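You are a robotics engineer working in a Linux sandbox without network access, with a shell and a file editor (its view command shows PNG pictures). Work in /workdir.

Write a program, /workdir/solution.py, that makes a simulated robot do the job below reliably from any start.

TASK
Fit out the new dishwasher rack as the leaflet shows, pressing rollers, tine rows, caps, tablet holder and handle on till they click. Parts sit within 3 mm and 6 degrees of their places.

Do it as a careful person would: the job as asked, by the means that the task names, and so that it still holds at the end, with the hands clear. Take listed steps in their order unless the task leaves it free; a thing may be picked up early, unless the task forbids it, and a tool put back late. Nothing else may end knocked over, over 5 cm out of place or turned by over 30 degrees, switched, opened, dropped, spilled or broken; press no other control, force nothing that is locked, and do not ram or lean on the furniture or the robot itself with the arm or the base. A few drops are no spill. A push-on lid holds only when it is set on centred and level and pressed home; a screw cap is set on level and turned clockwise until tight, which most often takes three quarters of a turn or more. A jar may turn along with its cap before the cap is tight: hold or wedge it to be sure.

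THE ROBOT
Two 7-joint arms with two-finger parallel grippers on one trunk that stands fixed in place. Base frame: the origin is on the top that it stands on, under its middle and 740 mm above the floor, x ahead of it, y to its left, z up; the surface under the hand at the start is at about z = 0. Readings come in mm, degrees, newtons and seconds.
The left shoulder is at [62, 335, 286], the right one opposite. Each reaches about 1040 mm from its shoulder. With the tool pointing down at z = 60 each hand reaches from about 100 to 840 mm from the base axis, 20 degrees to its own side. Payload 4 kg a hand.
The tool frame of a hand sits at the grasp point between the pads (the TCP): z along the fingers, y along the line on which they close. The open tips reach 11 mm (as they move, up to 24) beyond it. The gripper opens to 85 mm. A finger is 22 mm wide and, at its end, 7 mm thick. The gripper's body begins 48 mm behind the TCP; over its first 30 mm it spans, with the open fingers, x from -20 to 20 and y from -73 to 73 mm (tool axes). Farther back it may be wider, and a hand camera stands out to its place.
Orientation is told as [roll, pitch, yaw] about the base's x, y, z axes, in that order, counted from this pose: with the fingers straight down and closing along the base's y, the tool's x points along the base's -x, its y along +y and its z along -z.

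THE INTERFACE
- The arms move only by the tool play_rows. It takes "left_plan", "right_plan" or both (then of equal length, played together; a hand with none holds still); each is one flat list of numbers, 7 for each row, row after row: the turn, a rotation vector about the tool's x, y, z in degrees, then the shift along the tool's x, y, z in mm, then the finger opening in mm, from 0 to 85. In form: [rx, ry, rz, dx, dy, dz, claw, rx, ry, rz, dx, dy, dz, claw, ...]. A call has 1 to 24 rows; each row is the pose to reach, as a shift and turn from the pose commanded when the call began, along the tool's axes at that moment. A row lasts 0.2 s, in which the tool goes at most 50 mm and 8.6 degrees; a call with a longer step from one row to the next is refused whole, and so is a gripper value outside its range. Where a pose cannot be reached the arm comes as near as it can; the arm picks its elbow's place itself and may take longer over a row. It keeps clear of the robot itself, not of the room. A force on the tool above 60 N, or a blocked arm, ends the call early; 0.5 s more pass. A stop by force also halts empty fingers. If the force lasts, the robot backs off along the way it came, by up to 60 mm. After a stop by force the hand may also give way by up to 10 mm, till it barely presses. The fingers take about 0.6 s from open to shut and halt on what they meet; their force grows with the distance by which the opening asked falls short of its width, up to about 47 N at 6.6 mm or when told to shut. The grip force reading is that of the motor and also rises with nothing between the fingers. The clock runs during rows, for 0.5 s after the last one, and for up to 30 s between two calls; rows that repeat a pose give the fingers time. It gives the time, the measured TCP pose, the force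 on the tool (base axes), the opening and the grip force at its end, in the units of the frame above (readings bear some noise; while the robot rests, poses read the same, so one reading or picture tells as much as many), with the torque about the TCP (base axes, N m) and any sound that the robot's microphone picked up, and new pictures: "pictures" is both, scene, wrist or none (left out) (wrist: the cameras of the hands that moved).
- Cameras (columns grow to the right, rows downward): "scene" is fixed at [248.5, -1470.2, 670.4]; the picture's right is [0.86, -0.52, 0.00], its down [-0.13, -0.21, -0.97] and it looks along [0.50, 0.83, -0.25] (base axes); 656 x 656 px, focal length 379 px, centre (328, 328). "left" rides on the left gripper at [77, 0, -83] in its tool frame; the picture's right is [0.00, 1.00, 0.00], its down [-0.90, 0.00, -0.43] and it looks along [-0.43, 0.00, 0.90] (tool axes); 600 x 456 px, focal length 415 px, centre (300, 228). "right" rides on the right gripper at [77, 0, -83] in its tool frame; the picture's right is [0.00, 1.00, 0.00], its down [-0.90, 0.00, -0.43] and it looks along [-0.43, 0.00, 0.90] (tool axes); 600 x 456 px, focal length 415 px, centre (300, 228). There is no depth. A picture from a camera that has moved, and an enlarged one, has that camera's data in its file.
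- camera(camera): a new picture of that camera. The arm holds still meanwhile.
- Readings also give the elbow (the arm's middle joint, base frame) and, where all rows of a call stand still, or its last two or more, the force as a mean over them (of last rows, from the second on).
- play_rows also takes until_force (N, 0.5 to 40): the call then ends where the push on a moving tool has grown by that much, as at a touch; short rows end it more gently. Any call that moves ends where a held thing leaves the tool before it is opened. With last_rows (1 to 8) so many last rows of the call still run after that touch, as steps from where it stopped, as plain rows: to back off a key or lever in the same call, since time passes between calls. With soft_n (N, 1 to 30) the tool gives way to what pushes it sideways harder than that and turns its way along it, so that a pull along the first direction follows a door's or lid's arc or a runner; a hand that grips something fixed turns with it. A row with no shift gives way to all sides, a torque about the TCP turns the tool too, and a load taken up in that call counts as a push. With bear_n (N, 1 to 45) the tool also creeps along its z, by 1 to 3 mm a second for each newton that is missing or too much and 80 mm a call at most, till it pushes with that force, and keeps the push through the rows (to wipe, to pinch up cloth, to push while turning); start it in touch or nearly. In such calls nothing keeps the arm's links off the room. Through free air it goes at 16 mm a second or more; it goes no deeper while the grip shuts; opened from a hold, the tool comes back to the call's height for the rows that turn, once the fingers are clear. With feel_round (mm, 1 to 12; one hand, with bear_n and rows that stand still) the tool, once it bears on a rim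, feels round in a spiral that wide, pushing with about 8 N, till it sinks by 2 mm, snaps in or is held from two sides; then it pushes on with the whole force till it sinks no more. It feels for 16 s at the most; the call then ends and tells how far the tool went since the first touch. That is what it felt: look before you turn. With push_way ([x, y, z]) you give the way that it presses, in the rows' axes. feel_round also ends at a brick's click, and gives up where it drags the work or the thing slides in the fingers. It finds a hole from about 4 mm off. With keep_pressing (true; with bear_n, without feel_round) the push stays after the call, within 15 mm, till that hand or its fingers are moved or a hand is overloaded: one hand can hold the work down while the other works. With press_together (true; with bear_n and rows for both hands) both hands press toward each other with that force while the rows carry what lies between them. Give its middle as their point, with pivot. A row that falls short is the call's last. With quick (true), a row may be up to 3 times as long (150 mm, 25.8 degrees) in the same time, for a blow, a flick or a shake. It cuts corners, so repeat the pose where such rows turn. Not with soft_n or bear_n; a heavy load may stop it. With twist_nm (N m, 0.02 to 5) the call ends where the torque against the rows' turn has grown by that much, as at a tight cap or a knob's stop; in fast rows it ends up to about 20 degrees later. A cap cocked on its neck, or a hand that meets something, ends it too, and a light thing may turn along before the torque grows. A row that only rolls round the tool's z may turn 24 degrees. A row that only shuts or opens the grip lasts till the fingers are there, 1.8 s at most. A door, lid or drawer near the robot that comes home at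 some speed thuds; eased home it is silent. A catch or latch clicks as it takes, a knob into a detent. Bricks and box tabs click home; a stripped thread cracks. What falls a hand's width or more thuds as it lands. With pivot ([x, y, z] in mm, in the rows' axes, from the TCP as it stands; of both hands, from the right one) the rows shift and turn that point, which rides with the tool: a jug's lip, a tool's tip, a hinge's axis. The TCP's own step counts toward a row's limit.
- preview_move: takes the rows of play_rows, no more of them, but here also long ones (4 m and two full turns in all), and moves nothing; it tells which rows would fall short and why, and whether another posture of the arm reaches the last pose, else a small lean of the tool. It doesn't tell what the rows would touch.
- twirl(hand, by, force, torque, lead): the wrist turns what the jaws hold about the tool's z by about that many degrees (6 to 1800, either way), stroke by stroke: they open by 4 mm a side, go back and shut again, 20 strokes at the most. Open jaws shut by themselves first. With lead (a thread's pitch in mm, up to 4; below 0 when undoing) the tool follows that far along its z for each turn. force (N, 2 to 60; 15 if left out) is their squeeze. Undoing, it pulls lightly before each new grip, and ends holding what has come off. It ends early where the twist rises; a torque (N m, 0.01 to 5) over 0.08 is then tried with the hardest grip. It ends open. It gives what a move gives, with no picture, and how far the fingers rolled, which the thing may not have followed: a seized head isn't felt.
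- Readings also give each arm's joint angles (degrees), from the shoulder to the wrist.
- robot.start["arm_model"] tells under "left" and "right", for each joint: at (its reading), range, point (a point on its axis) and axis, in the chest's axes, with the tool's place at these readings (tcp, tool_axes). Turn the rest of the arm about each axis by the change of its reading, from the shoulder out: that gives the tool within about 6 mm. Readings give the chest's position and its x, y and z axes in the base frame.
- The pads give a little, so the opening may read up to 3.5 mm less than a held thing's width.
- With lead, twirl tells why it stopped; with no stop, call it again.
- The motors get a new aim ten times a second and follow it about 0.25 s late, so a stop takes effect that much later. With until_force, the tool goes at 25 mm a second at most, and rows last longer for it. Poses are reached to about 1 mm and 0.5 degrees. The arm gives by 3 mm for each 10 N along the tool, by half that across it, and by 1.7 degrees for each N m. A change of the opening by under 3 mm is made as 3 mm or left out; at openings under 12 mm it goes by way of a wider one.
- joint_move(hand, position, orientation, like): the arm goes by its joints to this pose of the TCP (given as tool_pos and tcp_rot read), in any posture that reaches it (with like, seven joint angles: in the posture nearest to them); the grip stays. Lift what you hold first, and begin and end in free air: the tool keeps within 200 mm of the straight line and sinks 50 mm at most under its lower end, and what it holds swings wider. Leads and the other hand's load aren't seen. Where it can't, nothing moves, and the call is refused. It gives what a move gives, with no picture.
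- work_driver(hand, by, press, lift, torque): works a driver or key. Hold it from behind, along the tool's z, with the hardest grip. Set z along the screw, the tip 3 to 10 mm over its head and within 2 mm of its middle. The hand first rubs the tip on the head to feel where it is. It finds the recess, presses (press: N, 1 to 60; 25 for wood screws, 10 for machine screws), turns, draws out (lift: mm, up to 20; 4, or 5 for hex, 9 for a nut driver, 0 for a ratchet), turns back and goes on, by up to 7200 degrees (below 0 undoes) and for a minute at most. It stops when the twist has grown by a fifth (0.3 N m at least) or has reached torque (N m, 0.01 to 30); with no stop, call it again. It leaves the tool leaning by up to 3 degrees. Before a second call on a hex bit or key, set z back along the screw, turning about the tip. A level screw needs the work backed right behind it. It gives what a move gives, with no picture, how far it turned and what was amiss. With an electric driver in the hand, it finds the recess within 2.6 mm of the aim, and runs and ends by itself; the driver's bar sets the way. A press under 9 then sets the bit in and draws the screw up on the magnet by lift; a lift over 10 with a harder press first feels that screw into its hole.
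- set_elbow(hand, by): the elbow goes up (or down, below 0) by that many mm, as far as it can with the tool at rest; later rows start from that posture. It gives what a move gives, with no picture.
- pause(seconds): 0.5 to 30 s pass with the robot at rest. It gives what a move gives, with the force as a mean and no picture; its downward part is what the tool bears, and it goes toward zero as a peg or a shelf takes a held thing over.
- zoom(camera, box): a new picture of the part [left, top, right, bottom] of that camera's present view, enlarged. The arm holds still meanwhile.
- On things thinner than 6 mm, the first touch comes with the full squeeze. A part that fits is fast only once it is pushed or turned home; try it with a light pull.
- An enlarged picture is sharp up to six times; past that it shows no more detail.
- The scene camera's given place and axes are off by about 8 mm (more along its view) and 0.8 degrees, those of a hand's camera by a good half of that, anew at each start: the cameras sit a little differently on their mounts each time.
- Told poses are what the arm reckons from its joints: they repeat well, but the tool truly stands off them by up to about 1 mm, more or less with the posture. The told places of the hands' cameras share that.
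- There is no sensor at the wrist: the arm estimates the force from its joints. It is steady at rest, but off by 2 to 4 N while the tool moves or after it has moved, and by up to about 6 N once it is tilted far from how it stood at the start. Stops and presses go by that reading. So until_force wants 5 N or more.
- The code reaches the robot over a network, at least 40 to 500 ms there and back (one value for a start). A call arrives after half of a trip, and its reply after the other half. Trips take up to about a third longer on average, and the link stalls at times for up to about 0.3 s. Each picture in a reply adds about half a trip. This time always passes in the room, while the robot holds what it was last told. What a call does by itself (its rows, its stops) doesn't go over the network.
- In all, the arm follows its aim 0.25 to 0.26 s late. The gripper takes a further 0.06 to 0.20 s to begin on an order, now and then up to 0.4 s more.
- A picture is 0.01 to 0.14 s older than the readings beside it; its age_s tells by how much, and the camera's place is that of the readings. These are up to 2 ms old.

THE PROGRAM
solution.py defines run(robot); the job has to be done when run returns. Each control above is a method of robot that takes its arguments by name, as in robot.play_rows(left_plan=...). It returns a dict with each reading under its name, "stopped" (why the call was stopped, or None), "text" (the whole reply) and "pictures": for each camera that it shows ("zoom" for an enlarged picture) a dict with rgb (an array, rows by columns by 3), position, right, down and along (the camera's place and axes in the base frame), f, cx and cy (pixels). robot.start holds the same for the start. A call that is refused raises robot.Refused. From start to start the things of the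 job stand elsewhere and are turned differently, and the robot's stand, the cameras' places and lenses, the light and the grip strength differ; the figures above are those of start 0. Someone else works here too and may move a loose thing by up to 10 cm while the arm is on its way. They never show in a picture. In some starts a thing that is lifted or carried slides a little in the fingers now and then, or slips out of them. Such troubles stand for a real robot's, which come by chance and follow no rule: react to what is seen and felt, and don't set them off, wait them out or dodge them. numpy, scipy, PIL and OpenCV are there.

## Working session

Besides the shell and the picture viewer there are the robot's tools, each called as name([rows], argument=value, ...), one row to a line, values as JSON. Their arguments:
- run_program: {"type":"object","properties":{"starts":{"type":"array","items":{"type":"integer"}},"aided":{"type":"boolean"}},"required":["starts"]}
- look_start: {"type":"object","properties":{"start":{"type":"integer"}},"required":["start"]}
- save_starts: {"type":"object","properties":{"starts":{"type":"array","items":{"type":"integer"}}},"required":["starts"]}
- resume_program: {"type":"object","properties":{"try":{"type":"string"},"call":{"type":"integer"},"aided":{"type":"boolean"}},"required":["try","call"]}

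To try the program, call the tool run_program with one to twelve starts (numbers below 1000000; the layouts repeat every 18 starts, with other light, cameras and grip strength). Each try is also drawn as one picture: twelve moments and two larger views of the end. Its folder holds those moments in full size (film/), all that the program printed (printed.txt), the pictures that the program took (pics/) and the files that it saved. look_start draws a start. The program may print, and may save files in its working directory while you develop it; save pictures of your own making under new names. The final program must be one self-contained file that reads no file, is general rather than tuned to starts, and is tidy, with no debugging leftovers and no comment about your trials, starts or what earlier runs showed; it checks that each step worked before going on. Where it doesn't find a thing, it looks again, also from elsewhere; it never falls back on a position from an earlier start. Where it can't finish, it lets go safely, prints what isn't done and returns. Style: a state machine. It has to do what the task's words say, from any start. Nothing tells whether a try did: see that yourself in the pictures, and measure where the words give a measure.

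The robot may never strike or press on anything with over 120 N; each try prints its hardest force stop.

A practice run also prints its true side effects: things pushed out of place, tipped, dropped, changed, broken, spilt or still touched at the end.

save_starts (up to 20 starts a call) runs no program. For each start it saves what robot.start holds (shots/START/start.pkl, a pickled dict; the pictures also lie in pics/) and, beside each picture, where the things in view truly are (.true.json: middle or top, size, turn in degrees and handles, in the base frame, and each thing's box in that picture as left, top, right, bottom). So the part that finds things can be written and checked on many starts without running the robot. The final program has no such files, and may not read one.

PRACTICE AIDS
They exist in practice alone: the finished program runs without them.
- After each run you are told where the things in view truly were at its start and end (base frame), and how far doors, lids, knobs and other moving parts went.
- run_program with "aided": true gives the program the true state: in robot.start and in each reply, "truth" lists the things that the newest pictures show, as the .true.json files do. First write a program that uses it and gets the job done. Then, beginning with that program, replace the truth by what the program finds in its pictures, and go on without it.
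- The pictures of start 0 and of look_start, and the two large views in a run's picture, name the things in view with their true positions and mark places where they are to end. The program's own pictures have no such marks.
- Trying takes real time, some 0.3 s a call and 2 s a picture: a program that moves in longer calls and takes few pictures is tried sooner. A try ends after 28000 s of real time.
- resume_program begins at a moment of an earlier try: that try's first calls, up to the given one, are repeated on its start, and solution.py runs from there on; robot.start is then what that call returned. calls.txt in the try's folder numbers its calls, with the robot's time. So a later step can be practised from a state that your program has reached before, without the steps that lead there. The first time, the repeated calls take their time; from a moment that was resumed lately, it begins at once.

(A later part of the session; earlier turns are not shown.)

```bash
cd /workdir && cat src/60_planning.py src/70_hand.py
```

```text
# ---------------------------------------------------------------- planning a part's way

MOST_TILT, MOST_SLANT, ROOMY = 62.0, 26.0, 6.0
ENTRY, HOVER = 25.0, 60.0
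DETOUR, WORST = 5.0, 35.0


class Terrain:
    """The heights of the things round a spot, each widened by a margin.

    What lies under a thing counts as taken, so a pose that has room can be reached from straight above.
    """

    def __init__(self, bodies, centre, radius, cell, margin=0.0):
        self.corner, self.cell = np.array([centre[0] - radius, centre[1] - radius, 0], np.float32), cell
        heights = np.zeros((round(2 * radius / cell),) * 2, np.float32)
        hulls = np.vstack([apply(body.pose, body.shape.blocks) for body in bodies])
        for hull in hulls[np.argsort(hulls[..., 2].max(1))]:
            corners = np.round((hull - self.corner)[:, 1::-1] / cell * 16).astype(np.int32)
            cv2.fillConvexPoly(heights, cv2.convexHull(corners), float(hull[:, 2].max()), cv2.LINE_8, 4)
        self.heights = cv2.dilate(heights, disc(margin / cell))

    def look_up(self, grid, points):
        index = ((points - self.corner) / self.cell + 0.5).astype(np.int32)
        return grid[tuple(np.clip(index[..., k], 0, n - 1) for k, n in enumerate(grid.shape))]

    def above(self, points):
        return points[..., 2] - self.look_up(self.heights, points)

    def beside(self, level):
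        """For each cell, the distance to the nearest thing that rises above a level and above the trays' floors."""
        free = (self.heights <= max(level, TRAY_FLOOR + 1)).astype(np.uint8)
        return cv2.distanceTransform(free, cv2.DIST_L2, cv2.DIST_MASK_PRECISE) * self.cell

    def distances(self):
        squares, layers = [], []
        for level in np.arange(0, min(self.heights.max(), 150) + ROOMY + 2, self.cell):
            squares = [np.minimum(self.beside(level), ROOMY) ** 2, *squares[:int(ROOMY / self.cell)]]
            layers.append(np.sqrt(np.min([s + (k * self.cell) ** 2 for k, s in enumerate(squares)], 0)).astype(np.float16))
        return np.stack(layers, -1)

    def room(self, points):
        return self.look_up(self.distances, points)


def bench_terrain(bodies, margin):
    return Terrain(bodies, BENCH_AXES @ (650, 0, 0), 750, 4.0, margin)


def way_out(tool):
    """The direction in which the open fingers leave a part: upward, along the pads."""
    return unit(Z - tool[2, 1] * tool[:3, 1])


class Site:
    """The surroundings of a spot, and the room that the hand has there."""

    def __init__(self, bodies, spot):
        self.bodies, self.fine, self.coarse = bodies, Terrain(bodies, spot, 140, 1.0), bench_terrain(bodies, 10)

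    def tip_height(self, tools, gap):
        return self.fine.above(placed(tools, finger_corners(gap, 4))).min(1)

    def finger_room(self, tools, gap, count=None):
        points, slack = finger_points(gap)
        return (self.fine.room(placed(tools, points[:count])) - slack[:count]).min(1)

    def tightness(self, tools, shut, gap):
        """The cost of what the arm and the hand lack in room at these poses; infinite where they don't fit."""
        tests = [
            (lambda t: np.minimum(self.tip_height(t, shut), self.tip_height(t, gap)), 1.0, 2.5, 1.0),
            (lambda t: self.finger_room(t, gap, 150), 0.9, 0.9, 0.0),
            (lambda t: np.minimum(postures(t, self.bodies)[1], postures(pose(HOVER * Z) @ t)[1]), 3.0, 20.0, 0.08),
            (lambda t: self.coarse.above(placed(t, PALM_POINTS)).min(1), 4.0, 14.0, 0.12),
            (lambda t: self.finger_room(t, gap), 0.9, 4.5, 0.8)]
        cost, left = np.zeros(len(tools)), np.arange(len(tools))
        for measure, least, ample, weight in tests:
            if len(left):
                found = np.concatenate([measure(tools[left[k:k + 500]]) for k in range(0, len(left), 500)])
                cost[left] += np.where(found < least, np.inf, weight * np.maximum(ample - found, 0))
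                left = left[found >= least]
        return cost

    def opening(self, where, grip, hold, shape):
        """The opening that leaves the fingers most play on their way in and out, or None if none is free."""
        tool = where @ grip
        offsets = [k * way_out(tool) for k in (0, 3, 6, 10, 15, 20, ENTRY)]
        tools = np.array([shifted(tool, by) for by in offsets + [offsets[-1] + k * Z for k in (10, 20, 30)]])
        options = []
        for gap in {min(hold.gap + extra, int(OPEN)) for extra in range(0, 13, 2)}:
            own = shape.room(placed(inverse(where) @ tools, finger_points(gap)[0]), ROOMY).min()
            if self.tip_height(tool[None], gap)[0] > 0.9:
                options.append((min(own + 0.6, self.finger_room(tools, gap).min()), -gap))
        room, gap = max(options, default=(0, 0))
        return -gap if room > 0.45 else None


class Station:
    """The poses at a site in any of which a part may be taken up or set down, and what a grip costs there."""

    def __init__(self, site, poses, tilt_cost=0.8, extra=0.0):
        self.site, self.poses, self.tilt_cost = site, np.array(poses), tilt_cost
        self.extra = (np.zeros(len(poses)) + extra).astype(np.float32)

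    def leanings(self, grips):
        """For each pose and grip, the cost of the tool's tilt and of the slant of the line on which it closes."""
        up = self.poses[:, 2, :3].astype(np.float32)
        tilt = np.degrees(np.arccos(np.clip(-up @ grips[:, :3, 2].T.astype(np.float32), -1, 1)))
        slant = np.degrees(np.arcsin(np.clip(np.abs(up @ grips[:, :3, 1].T.astype(np.float32)), 0, 1)))
        cost = self.tilt_cost * (tilt / 45) ** 2 + 0.12 * slant + self.extra[:, None]
        return np.where((tilt < MOST_TILT) & (slant < MOST_SLANT), cost, np.inf)

    def costs(self, grips, hold, budget):
        """For each grip of a hold, its least cost here within its budget, and the number of the pose that has it."""
        cost = self.leanings(grips)
        cost[cost > budget] = np.inf
        i, j = np.nonzero(np.isfinite(cost))
        cost[i, j] += self.site.tightness(self.poses[i] @ grips[j], hold.shut, hold.gap)
        return cost.min(0), cost.argmin(0)


class Plan:
    """How a part gets from where it is to its next place: the grip, and the pose and the opening at both ends."""

    def __init__(self, cost, hold, grip, start, end, gaps):
        self.cost, self.hold, self.grip, self.start, self.end = cost, hold, grip, start, end
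        (self.start_gap, self.end_gap), self.is_seating = gaps, False


def best_plan(kind, start, end, worst, shunned=()):
    """The cheapest plan from one station to another, or None; grips near those that are shunned cost more."""
    grips, own, holds = kind.grips
    own = own + sum(2.0 * (np.abs(grips - grip)[:, :3] < [0.2, 0.2, 0.2, 3]).all((1, 2)) for grip in shunned)
    least = np.zeros((2, len(grips)))
    for k in range(0, len(grips), 2000):
        least[:, k:k + 2000] = [station.leanings(grips[k:k + 2000]).min(0) for station in (start, end)]
    bound = own + least.sum(0)
    order, best = np.argsort(bound), None
    for k in range(0, np.isfinite(bound).sum(), 120):
        batch = order[k:k + 120][bound[order[k:k + 120]] < worst - 0.3]
        options = []
        for number in set(holds[batch]):
            chosen = batch[holds[batch] == number]
            taking, first = start.costs(grips[chosen], kind.holds[number], worst - own[chosen] - least[1, chosen])
            setting, last = end.costs(grips[chosen], kind.holds[number], worst - own[chosen] - taking)
            options += zip(own[chosen] + taking + setting, chosen, first, last)
        for cost, index, first, last in sorted(options)[:8]:
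            if cost < worst:
                hold, grip, poses = kind.holds[holds[index]], grips[index], (start.poses[first], end.poses[last])
                gaps = [station.site.opening(where, grip, hold, kind.shape) for station, where in zip((start, end), poses)]
                if all(gaps):
                    best, worst = Plan(cost, hold, grip, *poses, gaps), cost
    return best


def free_spots(scene, part, most):
    """Spots with room round them where a part can be set down, within easy reach and far from each other."""
    terrain = bench_terrain(scene.bodies([part]), 0)
    cells = np.argwhere(np.ones_like(terrain.heights, bool)[::3, ::3]) * 3
    spots = terrain.corner + np.column_stack([cells * terrain.cell, terrain.heights[tuple(cells.T)]])
    on_map = (spots @ BENCH_AXES)[:, :2]
    edge = np.minimum(on_map - BENCH_LOW, BENCH_HIGH - 210 - on_map).min(1)
    low, high, tall = (terrain.look_up(terrain.beside(level), spots) - part.shape.reach for level in (0, 12, 100))
    span = np.linalg.norm(spots[:, :2] - SHOULDER[:2], axis=1)
    score = (np.minimum(low, 25) + 0.5 * np.minimum(high, 90) + 0.3 * np.minimum(tall, 220) + 0.5 * np.minimum(edge, 130)
             - 0.2 * np.maximum(np.abs(span - 490) - 60, 0) - 0.02 * np.linalg.norm(spots - part.middle(), axis=1)
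             + 15 * (spots[:, 2] > 0))
    score[(low < 10) | (edge < part.shape.reach + 40)] = -np.inf
    chosen = []
    while len(chosen) < most and np.isfinite(score.max()):
        chosen.append(spots[score.argmax()])
        score[np.linalg.norm(spots - chosen[-1], axis=1) < 110] = -np.inf
    return chosen


def resting_station(site, kind, rest, spot, yaws, extras=0.0):
    """A station with a part at rest on a spot at any of the yaws, each of which may cost something extra."""
    spins = kind.spins if abs(rest[2, 2]) < 0.9 else [np.eye(4)]
    poses = [kind.resting(rest, yaw, spot) @ spin for yaw in yaws for spin in spins]
    return Station(site, poses, extra=np.repeat(np.zeros(len(yaws)) + extras, len(spins)))


def plan_rest(kind, start, home, site, spot, number, worst, shunned):
    """A plan to set a part down in one of its rests, turned so that it can be taken on from there."""
    rest, yaws = kind.rests[number], range(0, 360, 45 if number else 15)
    plan = best_plan(kind, start, resting_station(site, kind, rest, spot, yaws), worst, shunned)
    if not plan or number == 0:
        return plan
    onward = [home, resting_station(site, kind, kind.rests[number - 1], spot, range(0, 360, 30), DETOUR)]
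    extras = []
    for yaw in yaws:
        stop = resting_station(site, kind, rest, spot, [yaw])
        plans = [best_plan(kind, stop, station, 15.0) for station in onward]
        extras.append(min([p.cost for p in plans if p], default=np.inf))
    return best_plan(kind, start, resting_station(site, kind, rest, spot, yaws, extras), worst, shunned)


def plan_onward(scene, part, hold, grip, seat=None):
    """A plan for a part that is held already: to its seat if one is given and can be reached, else to a free spot."""
    kind, bodies = part.kind, scene.bodies()
    stations = [] if seat is None else [Station(Site(bodies, seat[:3, 3]), seat @ kind.spins)]
    for spot in free_spots(scene, part, 3):
        site = Site(bodies, spot)
        stations += [resting_station(site, kind, rest, spot, range(0, 360, 15), DETOUR * (number + 2))
                     for number, rest in enumerate(kind.rests)]
    options = [(*station.costs(grip[None], hold, np.inf), station) for station in stations]
    (cost,), (index,), station = min(options, key=lambda option: option[0][0], default=([np.inf], [0], None))
    if not np.isfinite(cost):
        return None
    gap = station.site.opening(station.poses[index], grip, hold, kind.shape) or hold.gap
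    plan = Plan(cost, hold, grip, None, station.poses[index], (gap, gap))
    plan.is_seating = seat is not None and station is stations[0]
    return plan


def plan_move(scene, part, seat, shunned=(), ignored=()):
    """The next move of a part: to its seat if that is easy, else to a free spot from where it will be easier."""
    kind, bodies = part.kind, scene.bodies([part, *ignored])
    start = Station(Site(bodies, part.middle()), part.pose @ kind.spins)
    home = Station(Site(bodies, seat[:3, 3]), seat @ kind.spins, tilt_cost=1.5)
    best = best_plan(kind, start, home, WORST, shunned)
    if best:
        best.is_seating = True
    sites = [(spot, Site(bodies, spot)) for spot in free_spots(scene, part, 3)]
    for number in range(kind.nearest_rest(part.pose)[0] + 1):
        for spot, site in sites:
            budget = (best.cost if best else WORST) - DETOUR
            plan = budget > 2 and plan_rest(kind, start, home, site, spot, number, budget, shunned)
            if plan:
                best, plan.cost = plan, plan.cost + DETOUR
    return best


def plan_tamp(scene, part, joints):
    """The tool's pose at which the fingertips rest on the crown of a part on its seat."""
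    height, gap = part.kind.crown
    crown = apply(part.pose, height * Z)
    leans = [np.eye(3)] + [turn(turn(Z, a) @ X, tilt) for tilt in (8, 16) for a in range(0, 360, 45)]
    turns = [lean @ part.pose[:3, :3] @ turn(Z, yaw) @ POINTING_DOWN for lean in leans for yaw in range(0, 360, 30)]
    tools = np.array([pose(crown - finger_tip(gap) * axes[:, 2], axes) for axes in turns])
    cost = Site([*scene.bodies([part]), part], crown).tightness(pose(9 * Z) @ tools, gap, gap)
    cost = np.minimum(cost, 99) + 40 * (1 + tools[:, 2, 2]) + 0.005 * np.abs(postures(tools)[0] - joints).max(1)
    return tools[cost.argmin()]


# ---------------------------------------------------------------- moving about and looking

CLEARANCE, HEADROOM = 20.0, 102.0
TOUCH = 7.0


class Stuck(Exception):
    """The job cannot go on."""


class Slipped(Exception):
    """The part has left the fingers."""


class Blocked(Exception):
    """The hand or the arm has met something on its way."""


class Hand(Arm):
    """The left arm with its camera. It keeps clear of what the scene knows, and may hold a part."""

    def __init__(self, robot):
        self.scene = self.held = None
        super().__init__(robot, "left")
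        self.camera = Camera(inverse(self.tool) @ picture_pose(robot.start["pictures"]["left"]))

    def read(self, reply):
        super().read(reply)
        if self.held and self.width < self.gap + 1.0:
            raise Slipped

    def picture(self):
        return View(self.robot.camera(camera="left")["pictures"]["left"], self.camera, self.width, self.held)

    def lack(self, tools, least=0.0):
        """How much higher the hand and its load have to be, at each pose, to clear what is known and a least height."""
        points = [PALM_POINTS[::2], finger_corners(round(self.width))]
        if self.held:
            points.append(apply(self.held.pose, self.held.shape.corners[:, ::2]).reshape(-1, 3))
        points = placed(tools, np.vstack(points).astype(np.float32))
        room = bench_terrain(self.scene.bodies(), CLEARANCE).above(points) if self.scene else points[..., 2] - LEAFLET_SIZE[1]
        return np.maximum(np.maximum(CLEARANCE - room, least - points[..., 2]).max(1), 0)

    def above(self, tool, least=0.0):
        """The pose straight above a pose, by at least so much, at which the hand is clear of things."""
        return within_reach(shifted(tool, max(least, self.lack(tool[None])[0]) * Z))

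    def travel(self, target):
        """Goes to above a pose as the joints would, higher than any part can stand, and gently down from there."""
        start, end = self.joints, postures(target[None])[0][0]
        between = [tool_at(start + (end - start) * share) for share in spaced(0, 1, 1.5 / max(np.abs(end - start).max(), 1.5))]
        tools = np.array([self.tool, *between, target])
        lifts = maximum_filter1d(self.lack(tools, HEADROOM), 5)
        tools = [within_reach(shifted(tool, lift * Z)) for tool, lift in zip(tools, lifts)]
        path = [self.tool]
        for tool, following in itertools.pairwise(tools):
            distance, angle = apart(following, path[-1])
            if distance > 42 or angle > 7.5 or abs(following[2, 3] - tool[2, 3]) > 12 or tool[2, 3] - path[-1][2, 3] > 12:
                path.append(tool)
        if not self.move(*path[1:], tools[-1]):
            self.swing(tools[-1], end)
        if apart(self.tool, target)[0] > 3 and not self.creep(target):
            raise Blocked

    def swing(self, target, joints):
        """Reaches a pose by a joint move high above the bench, when rows have fallen short of it."""
        if self.stopped:
            raise Blocked
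        self.move(self.above(self.tool, 60))
        high = self.above(target, 60)
        angles = Rotation.from_matrix(high[:3, :3] @ POINTING_DOWN).as_euler("xyz", degrees=True)
        try:
            self.read(self.robot.joint_move(
                hand="left", position=high[:3, 3].tolist(), orientation=angles.tolist(), like=joints.tolist()))
        except self.robot.Refused:
            raise Blocked from None

    def creep(self, *targets, step=5.0, force=TOUCH):
        """Moves slowly, and stops at a touch; tells whether it got through untouched."""
        return self.move(*targets, step=step, until_force=force)

    def look(self, spot, toward, distance, down=None, part=None):
        """A picture of a spot from about this direction and distance; down is where its lower edge should lie."""
        ways = [unit(toward)] + [turn(Z, a) @ turn(Y, tilt) @ -Z for tilt in range(10, 60, 12) for a in range(0, 360, 30)]
        eyes, costs = [], []
        for way in ways:
            cost = angle_between(way, toward)
            if part:
                things = [(b.shape, b.pose) for b in self.scene.near(spot, 0) if b is not part]
                cost += 100 * hidden_from(spot - distance * way, part.skin()[::7], things).mean()
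            for roll in range(0, 360, 15):
                axes = frame_along(way) @ turn(Z, roll)
                for farther in (0, 40, 90):
                    eyes.append(pose(spot - (distance + farther) * way, axes))
                    costs.append(cost + 0.25 * farther + (0 if down is None else 0.4 * angle_between(axes[:, 1], down)))
        tools = np.array(eyes) @ inverse(self.camera.mount)
        joints, ease = postures(tools, self.scene.tall if self.scene else ())
        costs = np.array(costs) + 0.06 * np.abs(joints - self.joints).max(1) + 0.5 * np.maximum(15 - ease, 0) + 1000 * (ease < 3)
        order = np.argsort(costs)[:800]
        lack = self.lack(tools[order])
        best = (costs[order] + 5 * lack + 0.12 * self.lack(tools[order], HEADROOM)).argmin()
        self.travel(shifted(tools[order[best]], lack[best] * Z))
        return self.picture()
```

```bash
cd /workdir && cat src/80_job.py
```

```text
# ---------------------------------------------------------------- the job

PARKED = pose((450, -330, 300), turn(Z, -90) @ POINTING_DOWN)
ALONG, ACROSS = BENCH_AXES[:, 0], BENCH_AXES[:, 1]
STEADY = np.array([0.7, 0.7, 0.3, 1, 1, 1.5])
GRIPPED = np.array([0.8, 0.4, 0.8, 0.7, 2, 1.5])
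SLID = np.array([4, 0.5, 4, 3, 12, 6])
SEATED = np.array([1, 1, 1.5, 2, 2, 2])
NEARLY_HOME, MOST_PRESS, MOST_SETBACKS = 4.0, 50.0, 20


class Job:
    """The state machine. Each state is a method that returns the next state, or None at the end."""

    def __init__(self, robot):
        self.robot, self.hand = robot, Hand(robot)
        self.open_seats = [(kind, seat) for kind in LEAFLET_ORDER for seat in kind.seats]
        self.scene = self.part = self.plan = self.target = None
        self.setbacks, self.searches, self.checks, self.shunned = 0, 0, 0, []

    # ------------------------------------------------------------ helpers

    @property
    def kind(self):
        return self.open_seats[0][0]

    def seat(self):
        return self.scene.rack.pose @ self.open_seats[0][1]

    def setback(self, what, then):
        """Notes that something went wrong, and goes on to a state unless that has happened too often."""
        print(f"{self.kind.name}: {what}" if self.open_seats else what)
        self.setbacks += 1
        if self.part:
            self.part.setbacks += 1
        if self.setbacks > MOST_SETBACKS:
            raise Stuck("too many setbacks")
        return then

    def overview(self, distance=500, spacing=240, lanes=(-120,), lean=0.0):
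        """Pictures that cover the bench."""
        spots = [BENCH_AXES @ (along, across, 0) for k, across in enumerate(lanes)
                 for along in np.arange(970, 200, -spacing)[::(-1) ** k]]
        return [self.hand.look(spot, lean * ACROSS - Z, distance, -ALONG) for spot in spots]

    def close_views(self, part):
        """Pictures of a part from both its broad sides, or from both its ends if it lies."""
        axis = 2 if abs(part.pose[2, 2]) < 0.7 else int(part.shape.size[:2].argmin())
        way, distance = unit(part.pose[:3, axis] * [1, 1, 0]), 185 + 0.6 * part.shape.reach
        return way, [self.hand.look(part.middle(), side * 0.8 * way - Z, distance, part=part) for side in (-1, 1)]

    def look_about(self, spot):
        """Brings the scene up to date round a spot."""
        self.scene.update([self.hand.look(spot * [1, 1, 0], side * 0.25 * ALONG - Z, 360) for side in (-1, 1)])

    def adopt(self, plan):
        self.plan, self.target = plan, inverse(self.scene.rack.pose) @ plan.end

    def goal(self, height=0.0):
        """The tool's pose that puts the held part so high above its next place."""
        where = self.scene.rack.pose @ self.target if self.plan.is_seating else self.plan.end
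        return shifted(where @ inverse(self.hand.held.pose), height * Z)

    def height(self):
        return self.hand.tool[2, 3] - self.goal()[2, 3]

    def withdraw(self, gap):
        """Opens the fingers and takes them up and away."""
        hand = self.hand
        hand.held = None
        hand.grip(gap)
        clear = shifted(hand.tool, ENTRY * way_out(hand.tool))
        hand.move(clear, step=8.0)
        hand.move(hand.above(clear, HOVER - ENTRY), step=25.0)
        hand.grip(OPEN)

    def has_slid(self, view):
        """Measures how the part sits in the fingers, and tells whether that has changed."""
        held, before = self.hand.held, self.hand.held.anchor

        def tried(where, spread, reaches):
            held.expect(where, spread)
            fit([view], [held], (), reaches)
            return held.support, held.pose

        steady, loosened = tried(before, GRIPPED, (1.5, 0.6)), tried(before, SLID, (6, 3, 1.2, 0.6))
        if loosened[0] < SURE and steady[0] < FAINT:
            middle, down = apply(before, held.shape.middle), -self.hand.tool[2, :3] * [1, 0, 1]
            starts = [pose(middle + sunk * down, turn(Y, angle)) @ pose(-middle) @ before
                      for sunk in (0, 6, 12) for angle in (-25, 0, 25)]
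            loosened = max((tried(where, SLID, (6, 3, 1.2, 0.6)) for where in starts), key=lambda found: found[0])
        slid = loosened[0] > max(steady[0] + 0.1, FAINT if steady[0] < GONE else SURE)
        held.support, held.pose = loosened if slid else steady
        held.anchor = held.pose if slid else before
        return slid

    def is_home(self, part, views):
        """Fits a part to the views near its seat, and tells whether it is seen there."""
        part.expect(self.scene.rack.pose @ part.seat, SEATED)
        self.scene.refit(part, views, (3, 1.2, 0.6))
        return part.support > GONE and part.kind.is_at(part.pose, part.anchor)

    # ------------------------------------------------------------ states: finding things

    def park(self):
        """Takes the right arm out of the way."""
        Arm(self.robot, "right").move(PARKED)
        return self.survey

    def survey(self):
        """Finds the large things, measures the camera's mount on the rack, and finds the parts."""
        hand, views = self.hand, self.overview(lean=0.1 * (self.setbacks % 3))
        hand.camera.balance(views)
        rack = find_rack(views)
        hand.scene = Scene(rack, [], find_leaflet(views))
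        spot = rack.pose[:3, 3] + 20 * Z
        closer = [hand.look(spot, toward - Z, distance, down) for toward, distance, down in (
            (0.5 * ALONG, 380, -ACROSS), (0.5 * ACROSS, 380, ACROSS), (-0.45 * ALONG, 380, -ALONG), (0.3 * ACROSS, 260, -ACROSS))]
        rack.expect(standing(rack.pose), STANDING)
        fit(views + closer, [rack], (), (18, 10, 5, 2.5, 1.2, 0.6), calibrate=True)
        if rack.support < SURE:
            hand.scene, hand.camera.mount, hand.camera.lens = None, hand.camera.told, 1.0
            return self.setback("the rack was not made out", self.survey)
        self.scene = hand.scene = Scene(rack, find_trays(views), find_leaflet(views))
        self.scene.update(views)
        return self.choose

    def choose(self):
        """Picks the loose part to deal with next."""
        if not self.open_seats:
            return self.check
        parts = [part for part in self.scene.loose if part.kind is self.kind]
        if not parts:
            return self.search
        self.part = min(parts, key=lambda part: (
            part.setbacks // 2, not part.is_sure, part.kind.nearest_rest(part.pose)[0], norm(part.middle() - SHOULDER)))
        return self.inspect

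    def search(self):
        """Looks over the whole bench again, each time from elsewhere."""
        ways = [(500, 240, (-120,), 0.0), (340, 150, (-220, 0), 0.0), (400, 190, (-120, 120), 0.4), (300, 130, (-230, -60), -0.3)]
        self.part, self.searches = None, self.searches + 1
        self.scene.update(self.overview(*ways[(self.searches - 1) % len(ways)]))
        if self.searches > 2 * len(ways):
            raise Stuck(f"no {self.kind.name} was found")
        return self.choose

    def look_round(self):
        """Looks from farther off at where the part was last."""
        self.look_about(self.part.middle())
        return self.choose

    def back_off(self):
        """Rises from whatever the hand has met, and looks at what is there."""
        hand, spot = self.hand, self.hand.tool[:3, 3]
        hand.move(hand.above(hand.tool, 30), step=10.0)
        then = self.setback("the way was blocked", self.replan if hand.held else self.choose if self.scene else self.survey)
        if self.scene:
            self.look_about(spot)
        return then

    def find_rack_again(self):
        """Finds the rack after it has been moved."""
        scene, spot = self.scene, self.scene.rack.pose[:3, 3]
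        views = [self.hand.look(spot + side * 60 * ALONG, 0.2 * ACROSS - Z, 430, side * ALONG) for side in (-1, 1)]
        rack = find_rack(views, scene.tall)
        if rack.support > FAINT:
            scene.move_rack(standing(rack.pose))
            scene.follow_rack(views)
        scene.update(views)
        return self.setback("the rack was not where it had been", self.replan if self.hand.held else self.choose)

    def inspect(self):
        """Looks closely at the part from two sides."""
        part, scene = self.part, self.scene
        way, views = self.close_views(part)
        scene.loose.remove(part)
        found = scene.identify(self.kind, [part.pose, *scene.guesses_round(part, views)], views, part.is_turned * part.pose[:3, 2])
        if found.support < FAINT or scene.overlaps(found):
            return self.setback("it is not where it was seen", self.look_round) if part.is_sure else self.look_round
        part.pose, part.is_sure = found.pose, True
        scene.loose.append(part)
        scene.update(views, part)
        scene.level(part, views)
        if abs(part.pose[2, 2]) < 0.7 and abs(part.pose[:3, 2] @ way) < 0.6:
            return self.setback("it lies otherwise than it seemed", self.inspect)
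        return self.prepare

    # ------------------------------------------------------------ states: moving a part

    def prepare(self):
        """Plans the part's next move."""
        if self.kind.is_at(self.part.pose, self.seat()):
            self.scene.loose.remove(self.part)
            self.hand.heard, self.target = "", self.open_seats[0][1]
            return self.tamp if self.kind.crown else self.verify
        plan = plan_move(self.scene, self.part, self.seat(), self.shunned)
        if not plan:
            self.part.setbacks += 1
            return self.setback("no way to take it was found", self.choose)
        self.part.pose = plan.start
        self.adopt(plan)
        return self.grasp

    def grasp(self):
        """Makes sure from just above that the part is still there, goes down round it and shuts the fingers."""
        hand, part, plan = self.hand, self.part, self.plan
        tool = part.pose @ plan.grip
        hand.travel(hand.above(shifted(tool, ENTRY * way_out(tool)), HOVER - ENTRY))
        part.expect(part.pose, STEADY)
        self.scene.refit(part, [hand.picture()], (2.5, 1.2, 0.6))
        if part.support < FAINT or apart(part.pose, part.anchor)[0] > 2.5:
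            part.pose = part.anchor
            return self.miss("it has moved")
        tool = part.pose @ plan.grip
        hand.grip(plan.start_gap)
        hand.creep(shifted(tool, ENTRY * way_out(tool)))
        hand.creep(tool, step=4.0)
        if apart(hand.tool, tool)[0] > 2.5:
            self.withdraw(plan.start_gap)
            return self.miss("the fingers met something")
        hand.settle(tool)
        hand.grip(plan.hold.width - (4 if self.kind is BASKET else 9))
        if not -3.0 < hand.width - plan.hold.width < 2.0:
            self.withdraw(plan.start_gap)
            return self.miss("the fingers did not close on it")
        self.scene.loose.remove(part)
        hand.held = Body(part.kind, part.shape, inverse(plan.grip), GRIPPED, in_hand=True)
        hand.creep(shifted(hand.tool, 15 * Z), force=15.0)
        return self.carry

    def miss(self, what):
        self.shunned.append(self.plan.grip)
        return self.setback(what, self.inspect)

    def carry(self):
        """Takes the part to above its next place."""
        hand = self.hand
        hand.travel(hand.above(self.goal(), self.kind.lead + 25))
        view = hand.picture()
        if self.has_slid(view):
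            return self.setback("it slid in the fingers", self.replan)
        if not self.plan.is_seating:
            return self.set_down
        if hand.held.support < GONE:
            return self.setback("it is not seen in the fingers", self.put_aside)
        return self.align if self.scene.follow_rack([view]) else self.find_rack_again

    def replan(self, to_seat=True):
        """Plans anew for the part as it is held now."""
        seat = self.seat() if to_seat else None
        plan = plan_onward(self.scene, self.part, self.plan.hold, inverse(self.hand.held.pose), seat)
        if plan:
            self.adopt(plan)
        elif self.plan.is_seating:
            self.plan.is_seating, self.plan.end = False, self.part.pose
        return self.carry

    def put_aside(self):
        self.shunned.append(self.plan.grip)
        return self.replan(to_seat=False)

    def lose(self):
        """Deals with a part that has left the fingers."""
        hand = self.hand
        self.part.pose = hand.tool @ hand.held.pose
        self.withdraw(hand.gap)
        return self.setback("it slipped out", self.look_round)

    def set_down(self):
        """Sets the part down on the bench, to be taken up anew."""
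        hand = self.hand
        hand.creep(self.goal(6))
        hand.creep(self.goal(0.3 if hand.held.support > FAINT else -3), step=1.5)
        self.part.pose = hand.tool @ hand.held.pose
        self.scene.loose.append(self.part)
        self.withdraw(self.plan.end_gap)
        return self.inspect

    # ------------------------------------------------------------ states: fitting a part

    def align(self):
        """Brings the part to just above its seat, and measures both in one picture."""
        hand = self.hand
        hand.creep(self.goal(self.kind.lead + 8))
        view = hand.picture()
        if self.has_slid(view) or self.height() > self.kind.lead + 14:
            hand.move(hand.above(hand.tool, 20), step=10.0)
            return self.setback("it could not be brought to its seat", self.replan)
        self.scene.follow_rack([view], (2, 0.6))
        return self.insert

    def insert(self):
        """Lowers the part on to its seat till it touches, and feels round for the seat if that is too soon."""
        hand, kind = self.hand, self.kind
        hand.heard = ""
        hand.move(self.goal(kind.lead + 3), step=5.0)
        hand.settle(self.goal(kind.lead + 3))
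        for _ in range(3):
            hand.creep(shifted(hand.tool, -(self.height() + 3) * Z), step=max(1.5, kind.lead / 16))
            if self.height() > NEARLY_HOME:
                hand.feel()
            if self.height() < NEARLY_HOME:
                return self.press
        if kind.shape.marks and self.height() > kind.lead - 2:
            hand.held.expect(kind.end_for_end(hand.held.pose), GRIPPED)
            self.part.is_turned = True
        hand.move(hand.above(hand.tool, 20), step=10.0)
        return self.setback("it did not go on its seat", self.put_aside)

    def press(self):
        """Presses the part home as hard as the grip can bear, if it is one that clicks, and lets go."""
        hand = self.hand
        hand.press(0.62 * hand.squeeze if self.kind.crown else -math.inf)
        self.withdraw(self.plan.end_gap)
        return self.tamp if self.kind.crown and CLICK not in hand.heard else self.verify

    def tamp(self):
        """Presses the part home from above with the fingertips."""
        hand, gap = self.hand, self.kind.crown[1]
        self.part.pose = self.scene.rack.pose @ self.target
        tool = plan_tamp(self.scene, self.part, hand.joints)
        hand.grip(gap)
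        hand.travel(hand.above(tool, 20))
        hand.creep(shifted(tool, 10 * Z))
        hand.creep(shifted(tool, -3 * Z), step=1.5)
        hand.press(MOST_PRESS)
        self.withdraw(gap)
        return self.verify

    def verify(self):
        """Takes the part as fitted if it has clicked, and else if it is seen to sit on its seat."""
        scene, part = self.scene, self.part
        part.seat, part.pose = self.target, scene.rack.pose @ self.target
        if CLICK not in self.hand.heard:
            views = self.close_views(part)[1]
            scene.follow_rack(views, (2, 0.6), [part])
            if not self.is_home(part, views):
                scene.loose.append(part)
                self.shunned.append(self.plan.grip)
                return self.setback("it is not home", self.inspect)
        print(f"fitted a {self.kind.name}")
        scene.fitted.append(part)
        self.open_seats.pop(0)
        self.setbacks, self.searches, self.shunned = 0, 0, []
        return self.choose

    # ------------------------------------------------------------ states: ending

    def check(self):
        """Looks whether all the parts still sit on the rack."""
        scene, self.part, self.checks = self.scene, None, self.checks + 1
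        views = [self.hand.look(scene.rack.pose[:3, 3] + 30 * Z, side * 0.3 * ALONG - Z, 330) for side in (-1, 1)]
        scene.follow_rack(views)
        for part in list(scene.fitted):
            if not (self.is_home(part, views) or self.is_home(part, self.close_views(part)[1])):
                print(f"a {part.kind.name} is no longer on its seat")
                scene.fitted.remove(part)
                self.open_seats.append((part.kind, part.seat))
        return self.choose if self.open_seats and self.checks < 3 else self.finish

    def give_up(self):
        """Sets down what the hand holds."""
        if self.hand.held:
            self.hand.move(self.hand.above(self.hand.tool, 20), step=10.0)
            self.put_aside()
            self.hand.travel(self.hand.above(self.goal(), 30))
            self.set_down()
        return self.finish

    def finish(self):
        """Takes the hand clear and tells what is left."""
        left = [kind.name for kind, _ in self.open_seats]
        print("not fitted: " + ", ".join(left) if left else "the rack is fitted out")
        self.hand.move(shifted(self.hand.tool, max(250 - self.hand.tool[2, 3], 0) * Z), step=25.0)

    def advance(self, state):
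        """Runs a state and gives the next one, also when it breaks off."""
        try:
            return state()
        except Slipped:
            return self.finish if state == self.give_up else self.lose
        except Blocked:
            return self.finish if state == self.give_up else self.back_off
        except (Stuck, self.robot.Refused) as reason:
            print(f"stopping: {reason}")
            return {self.give_up: self.finish, self.finish: None}.get(state, self.give_up)


def run(robot):
    job = Job(robot)
    state = job.park
    while state:
        state = job.advance(state)
```

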